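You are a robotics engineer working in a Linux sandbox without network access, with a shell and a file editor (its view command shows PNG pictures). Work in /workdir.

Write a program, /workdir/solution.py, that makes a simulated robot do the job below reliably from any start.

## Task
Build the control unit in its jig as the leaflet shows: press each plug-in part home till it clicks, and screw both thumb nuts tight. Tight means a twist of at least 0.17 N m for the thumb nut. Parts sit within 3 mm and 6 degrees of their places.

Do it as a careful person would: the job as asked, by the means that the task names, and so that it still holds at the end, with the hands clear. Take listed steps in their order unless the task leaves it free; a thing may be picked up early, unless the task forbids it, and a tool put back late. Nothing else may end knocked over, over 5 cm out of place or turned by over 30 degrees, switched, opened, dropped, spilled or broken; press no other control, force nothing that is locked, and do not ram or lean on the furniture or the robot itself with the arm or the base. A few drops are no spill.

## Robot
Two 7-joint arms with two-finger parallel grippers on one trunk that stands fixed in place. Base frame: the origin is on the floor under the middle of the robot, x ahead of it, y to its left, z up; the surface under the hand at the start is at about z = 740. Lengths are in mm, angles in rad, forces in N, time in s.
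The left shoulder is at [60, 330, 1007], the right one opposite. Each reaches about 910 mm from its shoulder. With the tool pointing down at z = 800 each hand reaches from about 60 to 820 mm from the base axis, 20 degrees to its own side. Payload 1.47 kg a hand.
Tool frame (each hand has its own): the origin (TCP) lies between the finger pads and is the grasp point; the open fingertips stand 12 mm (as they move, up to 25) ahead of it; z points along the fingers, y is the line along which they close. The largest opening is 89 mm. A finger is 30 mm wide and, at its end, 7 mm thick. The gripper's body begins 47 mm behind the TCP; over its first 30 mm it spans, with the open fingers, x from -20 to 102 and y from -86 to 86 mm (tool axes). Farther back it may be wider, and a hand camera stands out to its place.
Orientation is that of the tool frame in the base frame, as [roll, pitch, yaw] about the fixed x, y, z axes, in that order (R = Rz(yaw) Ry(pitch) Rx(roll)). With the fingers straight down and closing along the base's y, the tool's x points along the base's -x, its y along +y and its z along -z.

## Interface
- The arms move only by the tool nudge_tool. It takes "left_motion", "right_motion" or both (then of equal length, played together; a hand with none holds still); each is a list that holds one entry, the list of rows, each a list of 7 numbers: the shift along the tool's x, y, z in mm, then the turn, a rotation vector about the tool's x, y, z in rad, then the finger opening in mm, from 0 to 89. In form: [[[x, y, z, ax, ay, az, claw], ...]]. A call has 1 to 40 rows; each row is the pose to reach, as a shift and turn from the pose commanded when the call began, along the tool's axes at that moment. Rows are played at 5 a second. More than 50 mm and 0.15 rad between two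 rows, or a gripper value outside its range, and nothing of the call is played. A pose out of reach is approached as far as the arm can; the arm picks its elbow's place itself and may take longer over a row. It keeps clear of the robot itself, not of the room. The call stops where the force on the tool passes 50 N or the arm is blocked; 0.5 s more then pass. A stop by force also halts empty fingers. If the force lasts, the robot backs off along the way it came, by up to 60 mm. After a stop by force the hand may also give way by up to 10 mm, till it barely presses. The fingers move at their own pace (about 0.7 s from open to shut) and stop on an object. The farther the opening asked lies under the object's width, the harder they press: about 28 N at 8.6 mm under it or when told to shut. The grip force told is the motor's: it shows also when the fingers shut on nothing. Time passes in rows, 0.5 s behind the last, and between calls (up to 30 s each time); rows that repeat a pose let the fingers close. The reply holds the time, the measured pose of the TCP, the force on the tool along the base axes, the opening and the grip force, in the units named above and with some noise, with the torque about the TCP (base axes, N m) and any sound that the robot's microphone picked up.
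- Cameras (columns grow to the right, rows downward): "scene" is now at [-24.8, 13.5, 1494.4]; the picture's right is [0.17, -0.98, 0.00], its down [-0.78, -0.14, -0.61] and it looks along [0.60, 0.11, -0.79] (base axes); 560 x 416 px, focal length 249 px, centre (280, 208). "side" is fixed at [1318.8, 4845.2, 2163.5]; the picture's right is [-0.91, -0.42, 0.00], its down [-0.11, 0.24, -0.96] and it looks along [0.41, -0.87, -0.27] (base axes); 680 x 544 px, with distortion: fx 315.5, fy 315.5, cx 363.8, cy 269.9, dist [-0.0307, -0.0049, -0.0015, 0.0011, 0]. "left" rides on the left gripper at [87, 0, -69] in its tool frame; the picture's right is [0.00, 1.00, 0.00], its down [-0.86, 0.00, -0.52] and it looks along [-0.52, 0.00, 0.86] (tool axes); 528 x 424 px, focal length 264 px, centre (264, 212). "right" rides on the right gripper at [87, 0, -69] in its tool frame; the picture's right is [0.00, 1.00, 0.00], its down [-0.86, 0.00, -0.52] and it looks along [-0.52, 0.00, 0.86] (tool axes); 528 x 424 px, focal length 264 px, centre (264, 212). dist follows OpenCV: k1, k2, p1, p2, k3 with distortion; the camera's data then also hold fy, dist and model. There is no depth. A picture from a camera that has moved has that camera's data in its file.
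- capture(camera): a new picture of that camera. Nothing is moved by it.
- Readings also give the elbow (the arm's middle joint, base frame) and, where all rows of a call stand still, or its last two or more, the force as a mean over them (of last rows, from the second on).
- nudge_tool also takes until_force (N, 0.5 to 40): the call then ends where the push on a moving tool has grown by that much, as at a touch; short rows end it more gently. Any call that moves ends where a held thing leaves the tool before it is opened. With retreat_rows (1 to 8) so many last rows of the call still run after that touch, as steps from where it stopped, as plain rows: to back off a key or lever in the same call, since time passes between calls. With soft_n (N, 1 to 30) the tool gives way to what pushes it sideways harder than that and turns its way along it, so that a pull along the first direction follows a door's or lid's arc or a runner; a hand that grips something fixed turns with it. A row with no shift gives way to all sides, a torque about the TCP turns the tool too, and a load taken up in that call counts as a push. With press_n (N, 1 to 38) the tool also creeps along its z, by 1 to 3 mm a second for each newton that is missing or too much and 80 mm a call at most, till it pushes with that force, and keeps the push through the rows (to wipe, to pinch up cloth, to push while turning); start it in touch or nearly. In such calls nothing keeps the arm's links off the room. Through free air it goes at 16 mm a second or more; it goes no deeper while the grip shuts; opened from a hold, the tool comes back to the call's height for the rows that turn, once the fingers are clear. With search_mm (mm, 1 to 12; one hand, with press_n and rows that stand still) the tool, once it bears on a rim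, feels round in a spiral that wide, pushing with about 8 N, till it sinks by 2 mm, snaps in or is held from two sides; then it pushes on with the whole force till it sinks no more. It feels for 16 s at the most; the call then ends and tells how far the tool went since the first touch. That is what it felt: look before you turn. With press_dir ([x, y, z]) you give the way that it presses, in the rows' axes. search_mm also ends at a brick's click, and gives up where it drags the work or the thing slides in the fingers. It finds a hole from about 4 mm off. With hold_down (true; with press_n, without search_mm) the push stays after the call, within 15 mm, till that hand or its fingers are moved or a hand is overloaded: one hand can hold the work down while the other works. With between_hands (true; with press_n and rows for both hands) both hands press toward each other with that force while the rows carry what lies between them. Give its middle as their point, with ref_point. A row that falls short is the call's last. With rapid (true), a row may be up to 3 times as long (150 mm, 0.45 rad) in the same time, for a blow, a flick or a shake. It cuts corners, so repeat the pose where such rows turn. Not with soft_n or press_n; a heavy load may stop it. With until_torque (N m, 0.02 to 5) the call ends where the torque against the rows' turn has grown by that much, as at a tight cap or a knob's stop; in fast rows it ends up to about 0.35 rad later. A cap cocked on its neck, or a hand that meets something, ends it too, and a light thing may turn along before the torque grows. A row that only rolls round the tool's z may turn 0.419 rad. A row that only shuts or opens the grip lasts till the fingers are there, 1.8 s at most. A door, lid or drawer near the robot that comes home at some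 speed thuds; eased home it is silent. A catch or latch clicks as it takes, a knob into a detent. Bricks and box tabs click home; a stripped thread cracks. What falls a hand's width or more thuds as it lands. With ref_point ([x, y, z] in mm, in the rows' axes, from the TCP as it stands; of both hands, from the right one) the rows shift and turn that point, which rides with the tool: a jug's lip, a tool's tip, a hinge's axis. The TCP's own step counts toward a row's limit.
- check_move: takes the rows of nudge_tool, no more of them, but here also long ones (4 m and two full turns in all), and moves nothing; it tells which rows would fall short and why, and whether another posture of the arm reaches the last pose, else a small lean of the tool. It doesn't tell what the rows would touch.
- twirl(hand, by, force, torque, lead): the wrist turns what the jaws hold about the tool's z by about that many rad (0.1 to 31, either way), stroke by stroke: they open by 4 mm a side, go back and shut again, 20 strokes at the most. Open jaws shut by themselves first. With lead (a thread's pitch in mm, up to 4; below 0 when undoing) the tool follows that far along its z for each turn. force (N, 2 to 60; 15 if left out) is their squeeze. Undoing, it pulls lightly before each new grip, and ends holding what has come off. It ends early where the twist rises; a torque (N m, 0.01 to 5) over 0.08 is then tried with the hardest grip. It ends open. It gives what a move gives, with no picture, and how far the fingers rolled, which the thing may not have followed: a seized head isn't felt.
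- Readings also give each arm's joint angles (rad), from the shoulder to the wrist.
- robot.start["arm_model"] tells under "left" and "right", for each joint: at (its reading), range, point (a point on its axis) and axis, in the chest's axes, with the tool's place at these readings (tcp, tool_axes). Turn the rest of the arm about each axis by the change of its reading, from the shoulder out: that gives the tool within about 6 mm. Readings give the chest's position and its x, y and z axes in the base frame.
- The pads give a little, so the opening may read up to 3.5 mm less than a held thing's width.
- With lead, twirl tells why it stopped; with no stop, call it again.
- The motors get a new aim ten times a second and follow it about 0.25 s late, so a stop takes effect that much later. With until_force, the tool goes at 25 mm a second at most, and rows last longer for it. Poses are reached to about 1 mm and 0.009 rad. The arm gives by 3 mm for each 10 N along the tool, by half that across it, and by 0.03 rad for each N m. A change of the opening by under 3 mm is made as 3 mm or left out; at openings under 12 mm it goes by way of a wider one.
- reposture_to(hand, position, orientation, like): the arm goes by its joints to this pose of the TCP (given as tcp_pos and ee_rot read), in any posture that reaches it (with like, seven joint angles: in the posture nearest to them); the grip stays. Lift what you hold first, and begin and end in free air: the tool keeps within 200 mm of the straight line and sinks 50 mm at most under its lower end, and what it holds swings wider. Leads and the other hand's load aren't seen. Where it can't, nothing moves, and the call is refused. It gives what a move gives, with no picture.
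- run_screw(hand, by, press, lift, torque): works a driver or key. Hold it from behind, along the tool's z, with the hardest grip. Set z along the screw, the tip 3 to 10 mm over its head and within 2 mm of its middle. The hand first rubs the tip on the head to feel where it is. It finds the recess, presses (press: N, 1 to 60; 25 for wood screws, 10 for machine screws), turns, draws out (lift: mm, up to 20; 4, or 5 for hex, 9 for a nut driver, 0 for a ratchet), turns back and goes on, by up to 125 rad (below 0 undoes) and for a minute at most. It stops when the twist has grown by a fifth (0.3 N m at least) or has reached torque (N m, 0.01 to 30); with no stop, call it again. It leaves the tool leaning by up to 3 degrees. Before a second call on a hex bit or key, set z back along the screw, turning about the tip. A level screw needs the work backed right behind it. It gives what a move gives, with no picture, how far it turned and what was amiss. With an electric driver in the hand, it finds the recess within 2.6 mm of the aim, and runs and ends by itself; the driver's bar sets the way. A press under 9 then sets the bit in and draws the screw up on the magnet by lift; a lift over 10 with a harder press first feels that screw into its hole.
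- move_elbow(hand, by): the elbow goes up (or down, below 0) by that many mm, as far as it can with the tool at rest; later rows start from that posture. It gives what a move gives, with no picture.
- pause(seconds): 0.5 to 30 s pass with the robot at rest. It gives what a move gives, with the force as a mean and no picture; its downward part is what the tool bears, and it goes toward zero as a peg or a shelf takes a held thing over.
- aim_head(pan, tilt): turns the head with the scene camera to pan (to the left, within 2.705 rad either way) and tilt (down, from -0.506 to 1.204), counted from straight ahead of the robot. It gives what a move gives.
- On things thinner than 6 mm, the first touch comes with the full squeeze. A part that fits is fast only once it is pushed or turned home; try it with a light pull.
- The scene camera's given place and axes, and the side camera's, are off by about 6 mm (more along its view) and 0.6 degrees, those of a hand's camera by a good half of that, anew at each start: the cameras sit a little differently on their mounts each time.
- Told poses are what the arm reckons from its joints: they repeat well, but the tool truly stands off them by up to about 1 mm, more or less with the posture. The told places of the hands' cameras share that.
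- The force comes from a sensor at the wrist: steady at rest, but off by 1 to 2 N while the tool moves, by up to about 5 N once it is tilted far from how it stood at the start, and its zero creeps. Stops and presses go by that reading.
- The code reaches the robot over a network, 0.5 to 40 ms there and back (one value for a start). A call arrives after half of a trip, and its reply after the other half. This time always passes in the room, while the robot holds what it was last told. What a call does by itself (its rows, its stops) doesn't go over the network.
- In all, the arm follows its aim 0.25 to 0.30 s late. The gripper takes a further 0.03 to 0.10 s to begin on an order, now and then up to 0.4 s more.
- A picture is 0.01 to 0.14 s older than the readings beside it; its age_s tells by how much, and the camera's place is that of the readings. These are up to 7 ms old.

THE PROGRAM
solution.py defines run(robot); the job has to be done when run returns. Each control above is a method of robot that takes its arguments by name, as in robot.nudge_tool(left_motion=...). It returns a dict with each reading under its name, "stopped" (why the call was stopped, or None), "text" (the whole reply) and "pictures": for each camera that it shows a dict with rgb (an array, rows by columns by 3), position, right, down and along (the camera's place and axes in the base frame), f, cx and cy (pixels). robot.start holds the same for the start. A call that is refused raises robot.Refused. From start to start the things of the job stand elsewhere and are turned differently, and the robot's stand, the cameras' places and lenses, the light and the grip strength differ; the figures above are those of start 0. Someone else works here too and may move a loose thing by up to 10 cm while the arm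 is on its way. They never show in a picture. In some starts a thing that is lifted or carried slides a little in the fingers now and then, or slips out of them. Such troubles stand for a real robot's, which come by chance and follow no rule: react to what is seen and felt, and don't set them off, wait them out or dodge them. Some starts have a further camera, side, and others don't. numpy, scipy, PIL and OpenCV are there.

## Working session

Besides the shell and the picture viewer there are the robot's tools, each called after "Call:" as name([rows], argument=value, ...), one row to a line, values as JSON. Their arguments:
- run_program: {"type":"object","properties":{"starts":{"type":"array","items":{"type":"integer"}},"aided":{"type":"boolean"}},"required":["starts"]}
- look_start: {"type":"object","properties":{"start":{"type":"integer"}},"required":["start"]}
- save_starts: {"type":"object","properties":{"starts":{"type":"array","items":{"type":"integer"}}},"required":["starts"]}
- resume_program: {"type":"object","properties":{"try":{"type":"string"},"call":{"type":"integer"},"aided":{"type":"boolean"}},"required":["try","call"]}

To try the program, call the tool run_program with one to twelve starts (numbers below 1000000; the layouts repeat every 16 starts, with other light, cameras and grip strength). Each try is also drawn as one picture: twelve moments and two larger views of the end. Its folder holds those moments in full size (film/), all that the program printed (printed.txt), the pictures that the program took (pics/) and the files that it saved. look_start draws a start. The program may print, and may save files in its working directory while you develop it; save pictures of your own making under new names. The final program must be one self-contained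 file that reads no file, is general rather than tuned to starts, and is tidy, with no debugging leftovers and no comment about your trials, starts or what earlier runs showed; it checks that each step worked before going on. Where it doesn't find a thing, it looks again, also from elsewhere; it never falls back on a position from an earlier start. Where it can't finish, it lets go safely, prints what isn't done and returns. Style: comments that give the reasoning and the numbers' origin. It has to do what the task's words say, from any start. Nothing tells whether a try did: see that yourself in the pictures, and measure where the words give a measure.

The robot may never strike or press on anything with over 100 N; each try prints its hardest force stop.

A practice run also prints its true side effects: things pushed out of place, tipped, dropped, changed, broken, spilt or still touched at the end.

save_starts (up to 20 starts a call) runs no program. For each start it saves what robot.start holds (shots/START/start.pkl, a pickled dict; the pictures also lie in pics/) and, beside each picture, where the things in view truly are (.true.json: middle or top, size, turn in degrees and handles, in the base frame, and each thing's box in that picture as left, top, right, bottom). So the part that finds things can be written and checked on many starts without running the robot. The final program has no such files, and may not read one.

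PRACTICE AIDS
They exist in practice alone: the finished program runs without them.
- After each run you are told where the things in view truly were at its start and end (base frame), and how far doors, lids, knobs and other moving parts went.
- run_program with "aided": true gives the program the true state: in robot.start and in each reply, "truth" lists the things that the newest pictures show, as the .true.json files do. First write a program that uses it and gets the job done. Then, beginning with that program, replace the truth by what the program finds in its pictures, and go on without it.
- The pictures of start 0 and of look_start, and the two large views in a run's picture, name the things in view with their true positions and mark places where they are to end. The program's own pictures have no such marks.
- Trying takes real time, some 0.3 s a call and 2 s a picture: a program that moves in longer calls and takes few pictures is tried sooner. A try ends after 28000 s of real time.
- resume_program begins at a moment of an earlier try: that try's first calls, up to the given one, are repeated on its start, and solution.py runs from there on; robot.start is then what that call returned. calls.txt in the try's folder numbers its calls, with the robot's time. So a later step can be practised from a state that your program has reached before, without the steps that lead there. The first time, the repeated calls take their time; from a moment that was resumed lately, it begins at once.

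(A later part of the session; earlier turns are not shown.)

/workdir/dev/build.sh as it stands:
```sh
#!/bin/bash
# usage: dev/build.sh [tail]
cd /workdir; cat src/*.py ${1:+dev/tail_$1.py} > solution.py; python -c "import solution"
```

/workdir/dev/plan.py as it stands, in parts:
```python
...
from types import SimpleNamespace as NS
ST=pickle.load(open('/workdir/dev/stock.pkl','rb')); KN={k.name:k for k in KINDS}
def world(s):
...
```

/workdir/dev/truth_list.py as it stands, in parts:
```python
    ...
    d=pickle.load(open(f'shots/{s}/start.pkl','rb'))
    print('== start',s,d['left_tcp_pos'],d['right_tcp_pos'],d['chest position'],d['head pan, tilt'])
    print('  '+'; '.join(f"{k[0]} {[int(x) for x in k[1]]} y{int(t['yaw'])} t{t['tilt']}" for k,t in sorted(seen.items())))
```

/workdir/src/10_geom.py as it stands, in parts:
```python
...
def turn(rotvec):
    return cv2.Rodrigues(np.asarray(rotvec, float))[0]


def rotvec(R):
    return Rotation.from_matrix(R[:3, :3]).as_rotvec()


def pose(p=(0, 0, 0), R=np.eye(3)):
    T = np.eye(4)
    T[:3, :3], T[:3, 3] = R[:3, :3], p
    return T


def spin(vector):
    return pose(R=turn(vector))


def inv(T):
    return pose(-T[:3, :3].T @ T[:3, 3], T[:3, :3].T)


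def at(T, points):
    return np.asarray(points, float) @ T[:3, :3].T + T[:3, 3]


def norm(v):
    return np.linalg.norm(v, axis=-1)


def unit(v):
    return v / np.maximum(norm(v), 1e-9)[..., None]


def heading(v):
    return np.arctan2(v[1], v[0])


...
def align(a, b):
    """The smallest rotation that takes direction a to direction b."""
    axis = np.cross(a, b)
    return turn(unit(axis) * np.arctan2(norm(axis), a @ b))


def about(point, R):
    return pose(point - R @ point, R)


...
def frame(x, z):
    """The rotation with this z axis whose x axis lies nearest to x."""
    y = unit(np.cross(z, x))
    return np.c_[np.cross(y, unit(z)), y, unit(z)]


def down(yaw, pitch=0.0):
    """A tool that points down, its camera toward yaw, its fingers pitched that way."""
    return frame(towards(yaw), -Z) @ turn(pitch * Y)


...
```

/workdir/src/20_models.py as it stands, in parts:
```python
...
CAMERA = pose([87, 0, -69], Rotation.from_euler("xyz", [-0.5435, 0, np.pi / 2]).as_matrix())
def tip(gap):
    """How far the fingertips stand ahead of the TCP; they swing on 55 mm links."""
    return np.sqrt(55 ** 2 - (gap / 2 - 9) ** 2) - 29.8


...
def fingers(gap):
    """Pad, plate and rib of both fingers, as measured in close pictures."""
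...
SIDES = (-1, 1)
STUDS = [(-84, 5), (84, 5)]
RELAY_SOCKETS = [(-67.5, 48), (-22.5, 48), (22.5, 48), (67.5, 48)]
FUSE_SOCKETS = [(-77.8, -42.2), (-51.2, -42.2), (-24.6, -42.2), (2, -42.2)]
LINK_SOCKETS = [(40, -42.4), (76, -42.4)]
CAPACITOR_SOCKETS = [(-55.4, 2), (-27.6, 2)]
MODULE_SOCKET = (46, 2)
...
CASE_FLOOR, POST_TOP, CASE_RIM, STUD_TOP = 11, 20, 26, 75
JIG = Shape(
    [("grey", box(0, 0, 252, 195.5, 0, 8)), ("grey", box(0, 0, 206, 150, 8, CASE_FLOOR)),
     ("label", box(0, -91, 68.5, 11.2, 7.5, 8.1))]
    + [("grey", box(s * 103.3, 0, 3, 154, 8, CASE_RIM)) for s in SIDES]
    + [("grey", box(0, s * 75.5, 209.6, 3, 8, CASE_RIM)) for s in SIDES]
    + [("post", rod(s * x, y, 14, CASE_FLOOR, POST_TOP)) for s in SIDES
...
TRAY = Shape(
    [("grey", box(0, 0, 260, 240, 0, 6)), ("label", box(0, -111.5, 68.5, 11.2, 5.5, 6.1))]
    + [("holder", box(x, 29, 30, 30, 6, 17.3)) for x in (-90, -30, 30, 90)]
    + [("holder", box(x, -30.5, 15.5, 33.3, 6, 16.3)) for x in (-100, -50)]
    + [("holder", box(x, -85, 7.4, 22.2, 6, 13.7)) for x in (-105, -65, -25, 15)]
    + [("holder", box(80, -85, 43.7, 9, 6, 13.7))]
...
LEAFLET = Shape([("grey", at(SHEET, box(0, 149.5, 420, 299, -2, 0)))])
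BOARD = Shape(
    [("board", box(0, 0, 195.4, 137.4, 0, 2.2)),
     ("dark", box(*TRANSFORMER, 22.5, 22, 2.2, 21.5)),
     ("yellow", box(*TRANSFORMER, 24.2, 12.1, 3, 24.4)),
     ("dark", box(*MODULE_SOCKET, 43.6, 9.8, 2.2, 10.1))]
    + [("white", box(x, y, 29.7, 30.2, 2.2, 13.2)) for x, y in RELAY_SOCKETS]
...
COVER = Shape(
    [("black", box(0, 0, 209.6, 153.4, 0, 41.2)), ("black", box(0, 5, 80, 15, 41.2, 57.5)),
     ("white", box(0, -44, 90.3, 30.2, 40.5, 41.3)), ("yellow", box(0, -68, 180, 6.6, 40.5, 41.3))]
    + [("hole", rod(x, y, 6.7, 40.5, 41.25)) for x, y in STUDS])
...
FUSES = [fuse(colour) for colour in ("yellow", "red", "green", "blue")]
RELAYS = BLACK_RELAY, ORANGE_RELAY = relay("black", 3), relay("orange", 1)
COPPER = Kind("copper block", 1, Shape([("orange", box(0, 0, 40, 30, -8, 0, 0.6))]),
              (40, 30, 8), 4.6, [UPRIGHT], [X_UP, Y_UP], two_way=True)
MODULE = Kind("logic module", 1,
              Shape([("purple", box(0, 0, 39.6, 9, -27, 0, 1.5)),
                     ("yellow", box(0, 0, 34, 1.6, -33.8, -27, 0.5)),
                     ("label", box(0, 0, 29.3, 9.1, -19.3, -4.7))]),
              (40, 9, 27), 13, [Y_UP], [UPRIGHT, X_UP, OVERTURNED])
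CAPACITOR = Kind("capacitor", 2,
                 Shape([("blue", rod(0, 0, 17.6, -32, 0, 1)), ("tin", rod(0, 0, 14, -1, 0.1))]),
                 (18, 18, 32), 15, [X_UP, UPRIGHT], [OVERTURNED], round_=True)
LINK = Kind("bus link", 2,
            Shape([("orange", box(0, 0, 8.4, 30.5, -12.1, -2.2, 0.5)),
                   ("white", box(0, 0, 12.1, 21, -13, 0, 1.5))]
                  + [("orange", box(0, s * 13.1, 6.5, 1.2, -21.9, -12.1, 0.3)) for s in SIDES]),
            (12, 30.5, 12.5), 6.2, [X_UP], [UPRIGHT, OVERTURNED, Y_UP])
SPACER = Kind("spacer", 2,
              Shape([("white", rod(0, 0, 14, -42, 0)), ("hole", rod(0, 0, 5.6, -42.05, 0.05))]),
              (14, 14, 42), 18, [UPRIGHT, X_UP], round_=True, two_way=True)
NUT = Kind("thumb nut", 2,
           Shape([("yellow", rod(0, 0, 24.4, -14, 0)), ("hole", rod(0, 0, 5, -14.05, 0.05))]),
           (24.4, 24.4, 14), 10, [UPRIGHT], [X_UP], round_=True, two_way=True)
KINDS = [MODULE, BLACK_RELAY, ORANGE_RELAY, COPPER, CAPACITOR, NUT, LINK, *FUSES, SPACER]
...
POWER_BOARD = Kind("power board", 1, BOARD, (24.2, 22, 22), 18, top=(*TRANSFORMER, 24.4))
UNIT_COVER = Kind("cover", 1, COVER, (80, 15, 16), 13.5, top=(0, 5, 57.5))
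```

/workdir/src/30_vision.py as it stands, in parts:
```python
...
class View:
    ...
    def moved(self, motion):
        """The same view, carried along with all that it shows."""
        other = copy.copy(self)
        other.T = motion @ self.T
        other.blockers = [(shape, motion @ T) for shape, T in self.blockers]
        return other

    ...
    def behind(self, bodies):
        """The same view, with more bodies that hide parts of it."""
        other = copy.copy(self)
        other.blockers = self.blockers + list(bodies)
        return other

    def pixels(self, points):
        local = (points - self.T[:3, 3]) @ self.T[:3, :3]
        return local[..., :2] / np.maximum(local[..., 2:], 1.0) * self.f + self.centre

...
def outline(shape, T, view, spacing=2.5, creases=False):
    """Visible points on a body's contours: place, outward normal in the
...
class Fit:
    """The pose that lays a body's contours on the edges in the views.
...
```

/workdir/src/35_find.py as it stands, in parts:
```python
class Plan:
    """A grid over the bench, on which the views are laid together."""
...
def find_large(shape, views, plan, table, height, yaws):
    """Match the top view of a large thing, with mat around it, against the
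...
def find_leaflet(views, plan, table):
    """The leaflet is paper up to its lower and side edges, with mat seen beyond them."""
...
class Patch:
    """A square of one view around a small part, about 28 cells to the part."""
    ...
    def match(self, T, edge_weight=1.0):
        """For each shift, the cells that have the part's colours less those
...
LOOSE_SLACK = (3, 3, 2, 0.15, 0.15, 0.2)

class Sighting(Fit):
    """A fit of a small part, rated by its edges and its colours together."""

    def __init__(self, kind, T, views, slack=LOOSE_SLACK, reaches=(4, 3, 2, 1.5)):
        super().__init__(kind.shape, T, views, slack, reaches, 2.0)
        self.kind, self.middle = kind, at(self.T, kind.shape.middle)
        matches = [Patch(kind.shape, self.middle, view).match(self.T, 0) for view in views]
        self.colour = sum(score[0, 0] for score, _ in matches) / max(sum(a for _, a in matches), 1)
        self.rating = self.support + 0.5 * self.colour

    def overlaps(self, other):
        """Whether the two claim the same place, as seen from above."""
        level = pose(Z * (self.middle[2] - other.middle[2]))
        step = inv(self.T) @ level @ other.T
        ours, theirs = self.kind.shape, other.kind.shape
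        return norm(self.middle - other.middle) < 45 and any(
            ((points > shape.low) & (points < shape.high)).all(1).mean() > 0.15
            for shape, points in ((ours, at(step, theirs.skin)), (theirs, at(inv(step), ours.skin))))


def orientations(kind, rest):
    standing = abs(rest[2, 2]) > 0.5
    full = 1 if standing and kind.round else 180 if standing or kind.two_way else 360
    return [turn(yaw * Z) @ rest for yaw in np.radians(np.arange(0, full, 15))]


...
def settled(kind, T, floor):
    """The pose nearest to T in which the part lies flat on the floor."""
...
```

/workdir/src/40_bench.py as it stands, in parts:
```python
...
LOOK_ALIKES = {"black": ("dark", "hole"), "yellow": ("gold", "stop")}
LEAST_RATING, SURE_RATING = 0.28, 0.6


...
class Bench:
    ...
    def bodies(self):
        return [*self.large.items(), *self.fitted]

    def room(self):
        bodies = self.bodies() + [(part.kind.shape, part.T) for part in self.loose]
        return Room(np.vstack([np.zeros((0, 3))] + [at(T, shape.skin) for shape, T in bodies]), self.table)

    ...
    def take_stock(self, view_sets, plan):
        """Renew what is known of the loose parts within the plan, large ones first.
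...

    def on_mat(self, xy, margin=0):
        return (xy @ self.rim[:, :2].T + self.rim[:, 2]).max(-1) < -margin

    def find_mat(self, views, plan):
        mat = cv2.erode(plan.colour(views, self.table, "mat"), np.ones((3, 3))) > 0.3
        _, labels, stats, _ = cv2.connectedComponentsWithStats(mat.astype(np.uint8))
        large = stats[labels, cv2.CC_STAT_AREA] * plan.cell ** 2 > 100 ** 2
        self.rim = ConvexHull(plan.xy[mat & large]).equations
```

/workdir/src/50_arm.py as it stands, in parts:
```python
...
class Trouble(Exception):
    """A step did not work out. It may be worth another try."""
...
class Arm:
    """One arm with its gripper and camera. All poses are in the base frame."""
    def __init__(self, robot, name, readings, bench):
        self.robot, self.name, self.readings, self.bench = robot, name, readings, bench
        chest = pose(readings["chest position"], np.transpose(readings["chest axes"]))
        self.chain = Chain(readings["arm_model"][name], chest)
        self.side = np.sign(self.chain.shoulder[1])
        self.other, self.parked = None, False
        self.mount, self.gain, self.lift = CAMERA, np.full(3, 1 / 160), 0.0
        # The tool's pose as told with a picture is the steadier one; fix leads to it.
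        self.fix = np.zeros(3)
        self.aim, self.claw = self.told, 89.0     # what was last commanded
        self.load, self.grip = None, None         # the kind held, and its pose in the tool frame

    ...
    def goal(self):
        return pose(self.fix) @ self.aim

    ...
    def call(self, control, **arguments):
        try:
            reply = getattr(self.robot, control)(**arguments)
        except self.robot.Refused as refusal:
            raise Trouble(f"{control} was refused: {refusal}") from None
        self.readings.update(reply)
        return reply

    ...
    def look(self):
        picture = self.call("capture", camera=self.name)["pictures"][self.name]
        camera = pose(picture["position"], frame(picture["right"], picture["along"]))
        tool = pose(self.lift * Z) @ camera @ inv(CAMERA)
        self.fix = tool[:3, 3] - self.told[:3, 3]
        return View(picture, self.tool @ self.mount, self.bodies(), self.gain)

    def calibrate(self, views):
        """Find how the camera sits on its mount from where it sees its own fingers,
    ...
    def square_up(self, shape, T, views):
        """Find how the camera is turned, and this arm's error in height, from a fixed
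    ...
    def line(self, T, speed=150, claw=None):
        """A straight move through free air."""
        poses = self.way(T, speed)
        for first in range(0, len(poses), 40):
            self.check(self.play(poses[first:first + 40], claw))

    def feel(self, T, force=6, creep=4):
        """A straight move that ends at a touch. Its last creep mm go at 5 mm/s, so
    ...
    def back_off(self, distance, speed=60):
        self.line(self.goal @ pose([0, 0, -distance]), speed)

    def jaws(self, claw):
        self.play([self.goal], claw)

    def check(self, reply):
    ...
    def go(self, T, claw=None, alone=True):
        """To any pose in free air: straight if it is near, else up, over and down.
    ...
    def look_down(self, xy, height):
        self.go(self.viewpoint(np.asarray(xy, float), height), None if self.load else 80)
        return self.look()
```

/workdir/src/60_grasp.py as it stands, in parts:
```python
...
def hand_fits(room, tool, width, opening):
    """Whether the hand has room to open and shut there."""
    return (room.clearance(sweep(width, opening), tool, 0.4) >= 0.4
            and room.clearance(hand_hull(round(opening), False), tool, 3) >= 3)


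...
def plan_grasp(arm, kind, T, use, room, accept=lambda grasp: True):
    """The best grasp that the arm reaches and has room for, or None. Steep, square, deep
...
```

```bash
cd /workdir; python - <<'E'
p='/workdir/src/35_find.py'; s=open(p).read()
a=s.index('class Sighting(Fit):'); b=s.index('def orientations(')
s=s[:a]+'''class Part:
    """A part of some kind at pose T, and how sure that is."""

    def __init__(self, kind, T, rating=1.0):
        self.kind, self.T, self.rating, self.middle = kind, T, rating, at(T, kind.shape.middle)

    def overlaps(self, other):
        """Whether the two claim the same place, as seen from above."""
        level = pose(Z * (self.middle[2] - other.middle[2]))
        step = inv(self.T) @ level @ other.T
        ours, theirs = self.kind.shape, other.kind.shape
        return norm(self.middle - other.middle) < 45 and any(
            ((points > shape.low) & (points < shape.high)).all(1).mean() > 0.15
            for shape, points in ((ours, at(step, theirs.skin)), (theirs, at(inv(step), ours.skin))))


class Sighting(Part):
    """A fit of a small part, rated by its edges and its colours together."""

    def __init__(self, kind, T, views, slack=LOOSE_SLACK, reaches=(4, 3, 2, 1.5)):
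        fit = Fit(kind.shape, T, views, slack, reaches, 2.0)
        super().__init__(kind, fit.T)
        matches = [Patch(kind.shape, self.middle, view).match(self.T, 0) for view in views]
        self.colour = sum(score[0, 0] for score, _ in matches) / max(sum(a for _, a in matches), 1)
        self.rating = fit.support + 0.5 * self.colour


'''+s[b:]
open(p,'w').write(s)
p='/workdir/src/40_bench.py'; s=open(p).read()
s=s.replace('''    def on_mat(self''','''    def free_places(self):
        """Points on the mat or the tray with even ground for a part and room for the fingers."""
        plan, points = Plan(*WORK_AREA, 8), self.room().points
        cells = np.round((points[:, :2] - plan.xy[0, 0]) / plan.cell).astype(int)
        inside = ((cells >= 0) & (cells < plan.xy.shape[:2])).all(1)
        tops = np.full(plan.xy.shape[:2], self.table)
        np.maximum.at(tops, tuple(cells[inside].T), points[inside, 2])
        part, hand = (cv2.getStructuringElement(cv2.MORPH_ELLIPSE, (size, size)) for size in (7, 9))
        free = (cv2.dilate(tops, hand) - cv2.erode(tops, part) < 1) & (tops < self.table + 7)
        return plan.points(tops)[free & self.on_mat(plan.xy, 55)]

    def on_mat(self''')
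s=s.replace('LEAST_RATING, SURE_RATING = 0.28, 0.6','LEAST_RATING, SURE_RATING = 0.28, 0.6\nWORK_AREA = (280, -440), (900, 480)               # the mat, as far as the hands reach over it')
open(p,'w').write(s)
E
cat > src/70_job.py <<'E'


# ---------------------------------------------------------------------------
# The job.
# ---------------------------------------------------------------------------
class Step:
    """A part's place on the jig or the board, and how far it slides to get there."""

    def __init__(self, kind, base, xy, height, travel):
        self.kind, self.base, self.place, self.travel = kind, base, pose([*xy, height]), travel


BOARD_TOP, COVER_TOP = POST_TOP + 2.2, CASE_RIM + 41.2
STEPS = (
    [Step(COPPER, JIG, (0, 0), CASE_FLOOR + 8, 3),
     Step(POWER_BOARD, JIG, (0, 0), POST_TOP, STUD_TOP - POST_TOP),
     Step(MODULE, BOARD, MODULE_SOCKET, 37.1, 6.8)]
    + [Step(CAPACITOR, BOARD, xy, 34.2, 8) for xy in CAPACITOR_SOCKETS]
    + [Step(RELAYS[index == 1], BOARD, xy, 38.2, 9.7) for index, xy in enumerate(RELAY_SOCKETS)]
    + [Step(kind, BOARD, xy, 22.5, 6.6) for kind, xy in zip(FUSES, FUSE_SOCKETS)]
    + [Step(LINK, BOARD, xy, 25, 9) for xy in LINK_SOCKETS]
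    + [Step(SPACER, JIG, xy, BOARD_TOP + 42, STUD_TOP - BOARD_TOP) for xy in STUDS]
    + [Step(UNIT_COVER, JIG, (0, 0), CASE_RIM, 11)]
    + [Step(NUT, JIG, xy, COVER_TOP + 14, STUD_TOP - COVER_TOP) for xy in STUDS])


def squared(kind, grip):
    """The pose in the tool frame that a part takes as the pads shut on it."""
    middle, R = at(grip, kind.top - Z * kind.body[2] / 2), grip[:3, :3]
    across = max(np.r_[R.T, -R.T], key=lambda axis: axis[1])
    if kind.round and abs(R[1, 2]) < 0.7:
        across = unit(Y - R[1, 2] * R[:, 2])
    return pose(-middle[1] * Y) @ about(middle, align(across, Y)) @ grip


def must_tip(kind, T):
    """Whether a part stands so that neither hand could get at its top."""
    return abs(T[2, 2]) < 0.7 if kind in (NUT, COPPER) else T[2, 2] < -0.7 and not kind.two_way


class Job:
    def __init__(self, robot):
        self.bench, readings = Bench(), dict(robot.start)
        self.left, self.right = (Arm(robot, name, readings, self.bench) for name in ("left", "right"))
        self.left.other, self.right.other = self.right, self.left
        self.arms = self.left, self.right
        self.done = 0                             # how many of the steps

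    # -- Looking -------------------------------------------------------------

    def scan(self, arm, shift=0):
        """Overlapping views of this arm's part of the mat."""
        rows = (560, 330, 110) if arm is self.left else (-60, -280)
        return [arm.look_down((x + shift, y + shift), 290) for row, y in enumerate(rows)
                for x in (400, 565, 730)[::1 - 2 * (row % 2)]]

    def survey(self):
        """Calibrate both cameras and find everything on the mat."""
        bench, plan = self.bench, Plan((250, -480), (950, 850), 4)
        views = {arm: arm.calibrate(self.scan(arm)) for arm in (self.right, self.left)}
        bench.find_mat(views[self.left] + views[self.right], plan)
        eye = np.array([640.0, 150, 1150])
        R = down(heading(eye - self.left.chain.shoulder), 0.8)
        self.left.go(pose(eye - R @ CAMERA[:3, 3], R))
        far = [view for own in views.values() for view in own if view.T[0, 3] > 650]
        fits = {LEAFLET: find_leaflet(far + [self.left.look()], Plan((680, -200), (960, 500), 6), bench.table)}
        facing, any_way = np.radians(np.arange(-120, -59, 6)), np.radians(np.arange(0, 360, 6))
        for shape, arm, height, yaws in ((JIG, self.left, 10, facing), (TRAY, self.right, 6, facing),
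                                         (BOARD, self.left, 8, any_way), (COVER, self.left, 41, any_way)):
            fits[shape] = find_large(shape, views[arm], plan, bench.table, height, yaws)
        if not all(fit and fit.support > 0.1 for fit in fits.values()):
            raise Trouble("the jig, the tray, the board, the cover or the leaflet wasn't found")
        bench.large = {shape: pose([*fit.T[:2, 3], bench.table], fit.T) for shape, fit in fits.items()}
        for arm, shape in ((self.left, JIG), (self.right, TRAY)):
            bench.large[shape], views[arm] = arm.square_up(shape, bench.large[shape], views[arm])
        bench.take_stock(list(views.values()), Plan(*WORK_AREA, 2))

    def examine(self, arm, part):
        """Look closely at where a part is thought to be, from over both its ends."""
        xy, along = part.middle[:2], part.T[:3, 2]
        if abs(along[2]) > 0.7:
            along = np.cross(Z, part.middle - arm.chain.shoulder)
        views = [arm.look_down(xy + side * 65 * unit(along[:2]), 190) for side in SIDES]
        self.bench.take_stock([views], Plan(xy - 70, xy + 70, 2))

    def known(self, kind):
        """The loose parts of a kind, as many as are still to be fitted, surest first."""
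        wanted = sum(step.kind is kind for step in STEPS[self.done:])
        parts = [part for part in self.bench.loose if part.kind is kind]
        return sorted(parts, key=lambda part: -part.rating)[:wanted]

    def locate(self, kind):
        for attempt in range(6):
            if not self.known(kind):
                shift = (-30, 30, 0)[attempt % 3]
                self.bench.take_stock([self.scan(arm, shift) for arm in self.arms], Plan(*WORK_AREA, 2))
            for part in self.known(kind)[:1]:
                nearer = min(self.arms, key=lambda arm: norm(part.middle - arm.chain.shoulder))
                way = self.direct_grasp(kind, part.T, self.bench.room())
                self.examine(way[0] if way else nearer, part)
                for again in self.known(kind):
                    if norm(again.middle - part.middle) < 30:
                        return again
        raise Trouble(f"no {kind.name} was found")

    def locate_large(self, kind):
        bench, arm, shape = self.bench, self.left, kind.shape
        xy = bench.large[shape][:2, 3]
        across = np.cross(Z, bench.large[shape][:3, 3] - arm.chain.shoulder)[:2]
        views = [arm.look_down(xy + side * 70 * unit(across), 270) for side in SIDES]
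        fit = find_large(shape, views, Plan(xy - 260, xy + 260, 4), bench.table,
                         8 if shape is BOARD else 41, np.radians(np.arange(0, 360, 6)))
        if not fit or fit.support < 0.15:
            raise Trouble(f"the {kind.name} wasn't found")
        bench.large[shape] = pose([*fit.T[:2, 3], bench.table], fit.T)
        return Part(kind, bench.large[shape], fit.support)

    # -- Getting a part into the left hand -------------------------------------

    def seat(self, step, grip, room):
        """Of the part's like poses in its place, the one that leaves the hand most room.
        Returns how it is turned, and the opening at which to let go."""
        kind = step.kind
        width = kind.body[0] if kind.round else (abs(grip[1, :3]).round() @ kind.body)
        yaws = np.radians([0] if kind.large else range(0, 360, 30 if kind.round else 180))
        place = self.bench.large[step.base] @ step.place
        outward = place[:3, 3] - self.left.chain.shoulder
        tools = sorted(((place @ spin(yaw * Z) @ inv(grip), yaw) for yaw in yaws),
                       key=lambda option: -option[0][:3, 0] @ outward)
        for play, (tool, yaw) in itertools.product((7, 4, 2), tools):
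            if (hand_fits(room, tool, width, min(width + 2 * play, 89)) and self.left.reaches(tool)
                    and self.left.reaches(pose((step.travel + 30) * Z) @ tool)):
                return spin(yaw * Z), min(width + 2 * min(play, 4), 89)
        return None

    def direct_grasp(self, kind, T, room):
        """An arm, a use and a grasp that lead to the part's place without setting it down."""
        grasp = plan_grasp(self.left, kind, T, TOP, room,
                           lambda grasp: self.seat(STEPS[self.done], grasp.grip, room))
        if grasp:
            return self.left, TOP, grasp
        grasp = not kind.large and plan_grasp(self.right, kind, T, SIDE, room)
        return (self.right, SIDE, grasp) if grasp else None

    def moving_grasp(self, kind, T, room):
        """An arm, a use and a grasp to move the part with. To tip it over by a quarter
        turn, the hand has to lean about half of that the other way."""
        def suits(grasp):
            return not must_tip(kind, T) or grasp.tool[2, 2] > -0.9 and abs(grasp.grip[1, 2]) < 0.2

        ways = [(arm, ANY, plan_grasp(arm, kind, T, ANY, room, suits)) for arm in self.arms]
        return min((way for way in ways if way[2]), key=lambda way: way[2].cost, default=None)

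    def pick(self, arm, part, grasp):
        kind = part.kind
        arm.go(grasp.tool @ pose(-40 * Z), grasp.opening)
        slack, reaches = (3, 3, 0.02, 1e-4, 1e-4, 0.1), (6, 4, 2, 1.5)
        if kind.large:
            fit = Fit(kind.shape, grasp.T, [arm.look()], slack, reaches, 5, True)
            seen = Part(kind, fit.T, 2 * fit.support)
        else:
            seen = Sighting(kind, grasp.T, [arm.look()], slack, reaches)
        note("pick", kind.name, arm.name, "cost", grasp.cost, "rating", seen.rating, "moved", seen.middle - part.middle)
        if seen.rating < 0.2 or norm(seen.middle - part.middle) > 4:
            raise Trouble(f"the {kind.name} is no longer where it was")
        T = pose(seen.middle - part.middle) @ grasp.T if kind.round and abs(seen.T[2, 2]) > 0.7 else seen.T
        tool = T @ inv(grasp.grip)
        if arm.feel(tool) > 1.5:
            raise Trouble(f"the fingers met something on their way to the {kind.name}")
        arm.take(kind, T, grasp.width)
        self.bench.forget(part)
        if arm.feel(pose(20 * Z) @ arm.goal, 15, 0):
            arm.release(grasp.opening)
            raise Trouble(f"the {kind.name} doesn't come free")
        arm.check_load()

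    def resting_place(self, arm):
        """A free place to set the arm's load down, if possible one with a direct grasp."""
        kind, room, T = arm.load, self.bench.room(), arm.tool @ arm.grip
        if must_tip(kind, T):
            T = min((about(T[:3, 3], turn(side * np.pi / 2 * arm.tool[:3, 1])) @ T for side in SIDES),
                    key=lambda tipped: (tipped @ inv(arm.grip))[2, 2])
        T = settled(kind, T, 0)
        T = pose(-at(T, kind.shape.middle) * [1, 1, 0]) @ T
        fingers_low = at(T @ inv(arm.grip), fingers(arm.gap).points)[:, 2].min()
        T = pose(max(0.5 - fingers_low, 0) * Z) @ T
        shoulders = np.array([arm.chain.shoulder, self.arms[int(abs(T[2, 2]) < 0.7)].chain.shoulder])
        places, tried, fallback = self.bench.free_places(), [], None
        for place in sorted(places, key=lambda place: norm(shoulders - place).max()):
            if len(tried) < 14 and all(norm(place - other) > 20 for other in tried):
                tried.append(place)
                # Best with its top toward the right shoulder: that hand's wrist then stays unturned.
                first = heading(shoulders[1] - place) - heading(T[:3, 2] - 0.01 * (T @ inv(arm.grip))[:3, 0])
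                for yaw in first + np.radians([0, 35, -35, 70, -70, 105, -105, 140, -140]):
                    rest = pose(place, turn(yaw * Z)) @ T
                    tool = pose(1 * Z) @ rest @ inv(arm.grip)
                    if (hand_fits(room, tool, round(arm.gap), round(arm.gap) + 14) and arm.reaches(tool)
                            and arm.reaches(pose(30 * Z) @ tool)):
                        fallback = rest if fallback is None else fallback
                        way = self.direct_grasp(kind, settled(kind, rest, place[2]), room)
                        if way and way[2].opening - way[2].width > 13:
                            return rest
        if fallback is None:
            raise Trouble(f"there is no room to set the {kind.name} down")
        return fallback

    def set_down(self, arm):
        kind, rest = arm.load, self.resting_place(arm)
        note("set down", kind.name, rest[:3, 3])
        tool = rest @ inv(arm.grip)
        arm.go(pose(20 * Z) @ tool)
        arm.feel(pose(-1.5 * Z) @ tool, 3, 6)
        part = Part(kind, arm.tool @ arm.grip)
        arm.release(arm.gap + 14)
        self.bench.loose.append(part)
        arm.back_off(35)

    def hand_over(self):
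        """The hands meet at a right angle over the tray, each leaning by half of it."""
        giver, taker, kind = self.right, self.left, self.right.load
        meeting = self.bench.large[TRAY][:3, 3] + 120 * Z
        giver.go(pose(meeting, frame(-Y - Z, Y - Z)) @ pose(-giver.grip[:3, 3]))
        T = giver.tool @ giver.grip
        R = frame(X, -T[:3, 2])
        width = kind.body[0] if kind.round else abs(R[:, 1] @ T[:3, :3]).round() @ kind.body
        tool = pose(T[:3, 3], R) @ pose((kind.bite - tip(width)) * Z)
        taker.go(tool @ pose([-55, 0, -110]), width + 14, alone=False)
        views = []
        for offset in ([-55, 0, -kind.bite - 35], [0, 0, -kind.bite - 10]):
            taker.line(tool @ pose(offset), 100)
            views.append(taker.look().behind(giver.bodies()))
        seen = Sighting(kind, T, views, (3, 3, 3, 0.02, 0.002, 0.002), (8, 5, 3, 2, 1.5))
        note("hand over", kind.name, "rating", seen.rating, "moved", (seen.middle - at(T, kind.shape.middle)) @ R,
             rotvec(inv(T) @ seen.T), show=(views, [(kind.shape, seen.T)]))
        if seen.rating < 0.2:
            raise Trouble(f"the {kind.name} isn't seen in the right hand")
        tool = seen.T @ inv(T) @ tool
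        taker.line(tool @ pose(-(kind.bite + 3) * Z), 40)
        if taker.feel(tool) > 1.5:
            raise Trouble("the hands met too early")
        taker.take(kind, seen.T, width)
        giver.release(giver.gap + 14)
        giver.back_off(80, 120)
        taker.check_load()

    def fetch(self, kind):
        for _ in range(4):
            part = self.locate_large(kind) if kind.large else self.locate(kind)
            room = self.bench.room()
            way = self.direct_grasp(kind, part.T, room) or self.moving_grasp(kind, part.T, room)
            if not way:
                raise Trouble(f"no hand can get at the {kind.name}")
            arm, use, grasp = way
            self.pick(arm, part, grasp)
            if use == SIDE:
                self.hand_over()
            if use != ANY:
                return
            self.set_down(arm)
        raise Trouble(f"the {kind.name} doesn't come to lie well")

    # -- Fitting ---------------------------------------------------------------

    def line_up(self, step):
        """Hold the part over its place and see both in one picture, so that what is amiss
        with the arm's own pose drops out. Returns the tool's pose with the part home."""
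        arm, bench, kind = self.left, self.bench, step.kind
        seat = self.seat(step, arm.grip, bench.room())
        if not seat:
            raise Trouble(f"the {kind.name} can't be fitted as it is held")
        base = bench.large[step.base]
        arm.go(pose((step.travel + 12) * Z) @ base @ step.place @ seat[0] @ inv(arm.grip))
        view = arm.look()
        slack = (2, 0.3, 2, 0.02, 0.05, 0.02) if kind.large else (0.4, 0.03, 1, 0.001, 0.03, 0.001)
        held = Fit(kind.shape, arm.grip, [view.moved(inv(arm.tool))], slack, (8, 5, 3, 2, 1.5), 3, kind.large)
        note("held", kind.name, held.support, at(held.T, kind.top) - at(arm.grip, kind.top), rotvec(held.T @ inv(arm.grip)))
        arm.grip = held.T
        view2 = view.behind([(kind.shape, arm.tool @ arm.grip), *bench.fitted])
        fit = Fit(step.base, base, [view2], (1, 1, 0.3, 0.002, 0.002, 0.01), (4, 3, 2, 1.5), 4, True)
        note("base", fit.support, at(fit.T, step.place[:3, 3]) - at(base, step.place[:3, 3]), rotvec(fit.T @ inv(base)),
             show=([view], [(kind.shape, arm.tool @ arm.grip), (step.base, fit.T)]))
        return fit.T @ step.place @ seat[0] @ inv(arm.grip), seat[1]

    def fit(self, step):
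        arm, kind, bench = self.left, step.kind, self.bench
        tool, opening = self.line_up(step)
        arm.line(pose((step.travel + 3) * Z) @ tool, 30)
        short = arm.feel(pose((step.travel - 4) * Z) @ tool, 5, 7)
        if not short and step.travel > 4:
            short = arm.feel(pose(-1 * Z) @ tool, 5)
        note("lowered", arm.tool[:3, 3] - tool[:3, 3])
        if step.base is BOARD:
            arm.play([arm.goal] * 5, press_n=36, search_mm=3)
            note("pressed", arm.tool[:3, 3] - tool[:3, 3])
        elif kind is NUT:
            for _ in range(4):
                reply = arm.call("twirl", hand="left", by=31, force=20, torque=0.25, lead=1)
                arm.aim = arm.told
                note("twirled", arm.tool[:3, 3] - tool[:3, 3])
                if reply["stopped"]:
                    break
        elif arm.tool[2, 3] - tool[2, 3] > 1.7:
            arm.play([arm.goal] * 5, press_n=10, search_mm=4, press_dir=(-arm.goal[2, :3]).tolist())
            note("searched", arm.tool[:3, 3] - tool[:3, 3])
        home = tool @ inv(arm.grip)
        arm.release(opening)
        arm.back_off(30)
        if kind.large:
            bench.large[kind.shape] = home
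        else:
            bench.fitted.append((kind.shape, home))
        view = arm.look()
        fit = Fit(kind.shape, home, [view], (2, 2, 0.05, 0.002, 0.002, 0.05), (6, 4, 2, 1.5), 4, kind.large)
        note("after", fit.support, fit.T[:3, 3] - home[:3, 3], show=([view], [(kind.shape, home)]))
        if kind.large:
            bench.large[kind.shape] = fit.T

    def do(self, step):
        self.fetch(step.kind)
        self.fit(step)
E
python - <<'E'
p='/workdir/src/50_arm.py'; s=open(p).read()
s=s.replace('''    def jaws(self, claw):
        self.play([self.goal], claw)
''','''    def take(self, kind, T, width):
        """Shut the fingers on a part at pose T. The pads give by up to 3.5 mm."""
        opening = self.claw
        self.play([self.goal], 0)
        if not kind.body.min() - 3.6 < self.gap < width + 1.5:
            self.release(opening)
            raise Trouble(f"the {self.name} hand didn't get the {kind.name}")
        self.load, self.grip, self.held_gap = kind, squared(kind, inv(self.tool) @ T), self.gap

    def check_load(self):
        if self.gap < self.load.body.min() - 3.6:
            raise Trouble(f"the {self.load.name} slipped out of the {self.name} hand")

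    def release(self, opening):
        self.play([self.goal], opening)
        self.load = None
''')
open(p,'w').write(s)
p='/workdir/src/40_bench.py'; s=open(p).read()
s=s.replace('''    def room(self):''','''    def forget(self, part):
        self.large.pop(part.kind.shape, None)
        self.loose = [other for other in self.loose if other is not part]

    def room(self):''')
open(p,'w').write(s)
E
cat > dev/tail_dev.py <<'E'


import sys, pickle, time, os, json, re, traceback
_G={}
def _reg():
    R={}
    for k in KINDS+[POWER_BOARD,UNIT_COVER]: R['k'+k.name]=k; R['s'+k.name]=k.shape
    R.update(JIG=JIG,TRAY=TRAY,LEAFLET=LEAFLET,robot=_G['robot']); R.update({f'st{i}':s for i,s in enumerate(STEPS)}); return R
def save(job,name):
    ids={id(v):k for k,v in _reg().items()}
    class P(pickle.Pickler):
        def persistent_id(s,o): return ids.get(id(o))
    job.left.readings.pop('pictures',None)
    P(open(f'ck_{_G["n"]}_{name}.pkl','wb')).dump(job)
def load(f):
    class U(pickle.Unpickler):
        def persistent_load(s,k): return _reg()[k]
        def find_class(s,m,n): return globals()[n] if n in globals() and 'numpy' not in m and 'scipy' not in m else super().find_class(m,n)
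    return U(open(f,'rb')).load()
def overlay(view,bodies,centre,r,out,text):
    c=view.pixels(centre); s=out/(2*r); M=np.array([[s,0,-(c[0]-r)*s],[0,s,-(c[1]-r)*s]])
    im=cv2.warpAffine((255*(view.raw[...,::-1]/255.)**.8).astype(np.uint8),M,(out,out),flags=cv2.INTER_CUBIC)
    for i,(sh,T) in enumerate(bodies):
        for u in view.pixels(outline(sh,T,view.behind(bodies[:i]),4/s,sh.radius>90)[0]):
            x,y=np.round(M@[*u,1]).astype(int)
            if 0<=x<out and 0<=y<out: im[y,x]=(255,0,255) if im[y,x].mean()>110 else (0,255,0)
    cv2.putText(im,text,(2,11),0,0.38,(0,255,255),1); return im
def note(*a,show=None):
    print(f'[{_G["n"]}]',*[round(float(x),2) if isinstance(x,(float,np.floating)) else np.round(x,3 if abs(x).max()<.1 else 1) if isinstance(x,np.ndarray) else x for x in a])
    if show:
        sh,T=show[1][0]; os.makedirs('v',exist_ok=True)
        for i,v in enumerate(show[0]):
            big=sh.radius>90; tag=f'{_G["n"]:04d}_{a[0].split()[0]}{i}'
            cv2.imwrite(f'v/{tag}.png',overlay(v,show[1],v.T[:3,3]+v.T[:3,2]*99 if big else at(T,sh.middle),264 if big else 75,600 if big else 300,tag))
        pickle.dump(([dict(picture=v.picture,T=v.T,gain=v.gain) for v in show[0]],[T for _,T in show[1]],[(a.tool,a.gap,a.load and a.load.name,a.grip) for a in _G['job'].arms]),open(f'v/{tag}.pkl','wb'))
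class Spy:
    def __init__(s,r): s.r=r; s.start=r.start; s.Refused=r.Refused
    def __getattr__(s,name):
        def f(**k):
            _G['n']+=1
            try: rep=getattr(s.r,name)(**k)
            except s.Refused as e: _G['calls'].write(f'{_G["n"]} {name} REFUSED {e}\n'); raise
            h=k.get('hand') or k.get('camera') or ('left' if 'left_motion' in k else 'right')
            known=('text','pictures','truth','time_s','chest position','chest axes','head pan, tilt')
            other={q:v for q,v in rep.items() if q not in known and not q.startswith(('left_','right_')) and v is not None}
            o={q:v for q,v in k.items() if q not in('hand','camera','left_motion','right_motion','position','orientation','like')}
            _G['calls'].write(f'{_G["n"]} t={rep.get("time_s")} {name} {h} {len(k.get(h+"_motion",[[]])[0])} {o} p={rep.get(h+"_tcp_pos")} F={rep.get(h+"_contact_force")} M={rep.get(h+"_torque")} gap={rep.get(h+"_finger_gap")} {other}\n')
            _G['texts'].write(f'--- {_G["n"]}\n'+'\n'.join(l for l in rep['text'].split('\n') if not l.startswith(('left_','right_','chest','head','time_s')))+'\n')
            if name=='capture' and rep.get('truth'): _G['truth'].write(f'{_G["n"]} '+json.dumps(rep['truth'])+'\n')
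            return rep
        return f
def run(robot):
    cfg=json.load(open('/workdir/dev/cfg.json')); out=sys.stdout; sys.stdout=open('log.txt','w',buffering=1); t0=time.time()
    np.set_printoptions(suppress=True,precision=3,linewidth=170)
    _G.update(n=0,robot=Spy(robot),calls=open('replies.txt','w',buffering=1),texts=open('texts.txt','w',buffering=1),truth=open('truth.txt','w',buffering=1))
    sys.modules.setdefault(Job.__module__,type(sys)('m')).__dict__.update({k:v for k,v in globals().items() if isinstance(v,type) and v.__module__==Job.__module__})
    try:
        if robot.start.get('time_s',1)>0:
            job=_G['job']=load(cfg['ck']); job.left.readings.update(robot.start); _G['n']=int(cfg['ck'].split('ck_')[1].split('_')[0])
        else:
            job=_G['job']=Job(_G['robot'])
        exec(open('/workdir/dev/'+cfg['script']).read(),globals(),dict(job=job,cfg=cfg))
    except Exception: traceback.print_exc(file=sys.stdout); out.write(traceback.format_exc()[-300:])
    print('real',time.time()-t0); out.write(f'done {_G["job"].done}\n')
E
cat > dev/s_first.py <<'E'
if not job.bench.large:
    job.survey(); note('lift',job.left.lift,job.right.lift,[rotvec(inv(CAMERA)@a.mount) for a in job.arms]); save(job,'survey')
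    for p in job.bench.loose: note(p.kind.name,p.middle,p.rating)
while job.done<cfg['until']:
    step=STEPS[job.done]
    if not job.left.load: job.fetch(step.kind); save(job,f'held{job.done}')
    job.fit(step); job.done+=1; save(job,f'done{job.done}')
E
echo '{"script":"s_first.py","until":4}' > dev/cfg.json; dev/build.sh dev
```

```text
(no output)
```

```bash
cd /workdir; wc -l solution.py src/60_grasp.py src/70_job.py; cat dev/cfg.json
```

```text
  1739 solution.py
   119 src/60_grasp.py
   320 src/70_job.py
  2178 total
{"script":"s_first.py","until":4}
```

Call:
run_program(starts=[32,34], aided=true)

```text
start 32: the program ran to its end; ended at 198 s after 115 calls; force stops 0; side effects: none; picture: runs/010_start32/film.png
truly, at the start (base frame, mm): copper block middle [724.0, 120.0, 744.0], turned -114.0 degrees; power board middle [527.0, 569.0, 752.0], turned -99.0 degrees; unit cover middle [747.0, 615.0, 769.0], turned -73.0 degrees; white spacer middle [453.0, -157.0, 746.0], turned 174.0 degrees; white spacer middle [738.0, 170.0, 761.0], turned 84.0 degrees; black relay middle [412.0, 326.0, 754.0], turned 117.0 degrees; orange relay middle [703.0, -208.0, 754.0], turned 108.0 degrees; black relay middle [676.0, -38.0, 759.0], turned 0.0 degrees; black relay middle [569.0, -142.0, 758.0], turned -84.0 degrees; yellow fuse middle [442.0, 111.0, 748.0], turned -170.0 degrees; red fuse middle [515.0, 15.0, 748.0], turned -168.0 degrees; green fuse middle [668.0, 286.0, 746.0], turned 0.0 degrees; blue fuse middle [386.0, -21.0, 742.0], turned -173.0 degrees; bus link middle [468.0, -192.0, 746.0], turned 100.0 degrees; bus link middle [711.0, 235.0, 746.0], turned -138.0 degrees; logic module middle [402.0, 28.0, 744.0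], turned 112.0 degrees
truly, at the end (base frame, mm): copper block middle [560.0, 299.0, 756.0], turned 89.0 degrees; power board middle [527.0, 569.0, 752.0], turned -99.0 degrees; unit cover middle [747.0, 615.0, 769.0], turned -73.0 degrees; white spacer middle [453.0, -157.0, 746.0], turned 174.0 degrees; white spacer middle [738.0, 170.0, 761.0], turned 84.0 degrees; black relay middle [412.0, 326.0, 754.0], turned 117.0 degrees; orange relay middle [703.0, -208.0, 754.0], turned 108.0 degrees; black relay middle [676.0, -38.0, 759.0], turned 0.0 degrees; black relay middle [569.0, -142.0, 758.0], turned -84.0 degrees; blue fuse middle [386.0, -21.0, 742.0], turned -173.0 degrees; bus link middle [468.0, -192.0, 746.0], turned 100.0 degrees; bus link middle [711.0, 235.0, 746.0], turned -138.0 degrees; logic module middle [402.0, 28.0, 744.0], turned 112.0 degrees; blue capacitor middle [590.0, 128.0, 755.0], turned -12.0 degrees; thumb nut middle [377.0, 124.0, 747.0], turned 126.0 degrees; blue capacitor middle [711.0, 36.0, 749.0], turned -2.0 degrees
^^^^^^^^^^^^^^^^
  File "solution.py", line 1525, in pick
    arm.take(kind, T, grasp.width)
    ~~~~~~~~^^^^^^^^^^^^^^^^^^^^^^
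  File "solution.py", line 1150, in take
    raise Trouble(f"the {self.name} hand didn't get the {kind.name}")
<run_path>.Trouble: the left hand didn't get the power board
done 1

start 34: the program ran to its end; ended at 123 s after 76 calls; force stops 0; side effects: cu block is still touched; picture: runs/010_start34/film.png
truly, at the start (base frame, mm): copper block middle [677.0, 54.0, 744.0], turned 7.0 degrees; power board middle [457.0, 603.0, 752.0], turned -120.0 degrees; unit cover middle [759.0, 534.0, 769.0], turned 111.0 degrees; white spacer middle [461.0, -155.0, 767.0], turned 106.0 degrees; white spacer middle [620.0, 175.0, 761.0], turned -100.0 degrees; black relay middle [663.0, 244.0, 754.0], turned 102.0 degrees; orange relay middle [482.0, -205.0, 760.0], turned -114.0 degrees; black relay middle [577.0, -112.0, 760.0], turned 118.0 degrees; black relay middle [793.0, -129.0, 754.0], turned -56.0 degrees; yellow fuse middle [391.0, 51.0, 742.0], turned 102.0 degrees; red fuse middle [326.0, -104.0, 742.0], turned 80.0 degrees; green fuse middle [710.0, -43.0, 742.0], turned -153.0 degrees; blue fuse middle [412.0, -109.0, 757.0], turned -90.0 degrees; bus link middle [368.0, 118.0, 746.0], turned -80.0 degrees; bus link middle [353.0, 170.0, 746.0], turned -106.0 degrees; logic module middle [595.0, 35.0, 749.0], turned -92.0 degrees
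truly, at the end (base frame, mm): copper block middle [678.0, 54.0, 764.0], turned 6.0 degrees; power board middle [457.0, 603.0, 752.0], turned -120.0 degrees; unit cover middle [759.0, 534.0, 769.0], turned 111.0 degrees; white spacer middle [461.0, -155.0, 767.0], turned 106.0 degrees; white spacer middle [620.0, 175.0, 761.0], turned -100.0 degrees; black relay middle [663.0, 244.0, 754.0], turned 102.0 degrees; orange relay middle [482.0, -205.0, 760.0], turned -114.0 degrees; black relay middle [577.0, -112.0, 760.0], turned 118.0 degrees; black relay middle [793.0, -129.0, 754.0], turned -56.0 degrees; green fuse middle [710.0, -43.0, 742.0], turned -153.0 degrees; bus link middle [368.0, 118.0, 746.0], turned -80.0 degrees; bus link middle [353.0, 170.0, 746.0], turned -106.0 degrees; logic module middle [595.0, 35.0, 749.0], turned -92.0 degrees; blue capacitor middle [657.0, 113.0, 749.0], turned 72.0 degrees; thumb nut middle [709.0, 132.0, 747.0], turned 36.0 degrees; blue capacitor middle [396.0, -273.0, 749.0], turned -64.0 degrees
e>
  File "solution.py", line 1641, in fit
    tool, opening = self.line_up(step)
                    ~~~~~~~~~~~~^^^^^^
  File "solution.py", line 1625, in line_up
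    raise Trouble(f"the {kind.name} can't be fitted as it is held")
<run_path>.Trouble: the copper block can't be fitted as it is held
done 0
```

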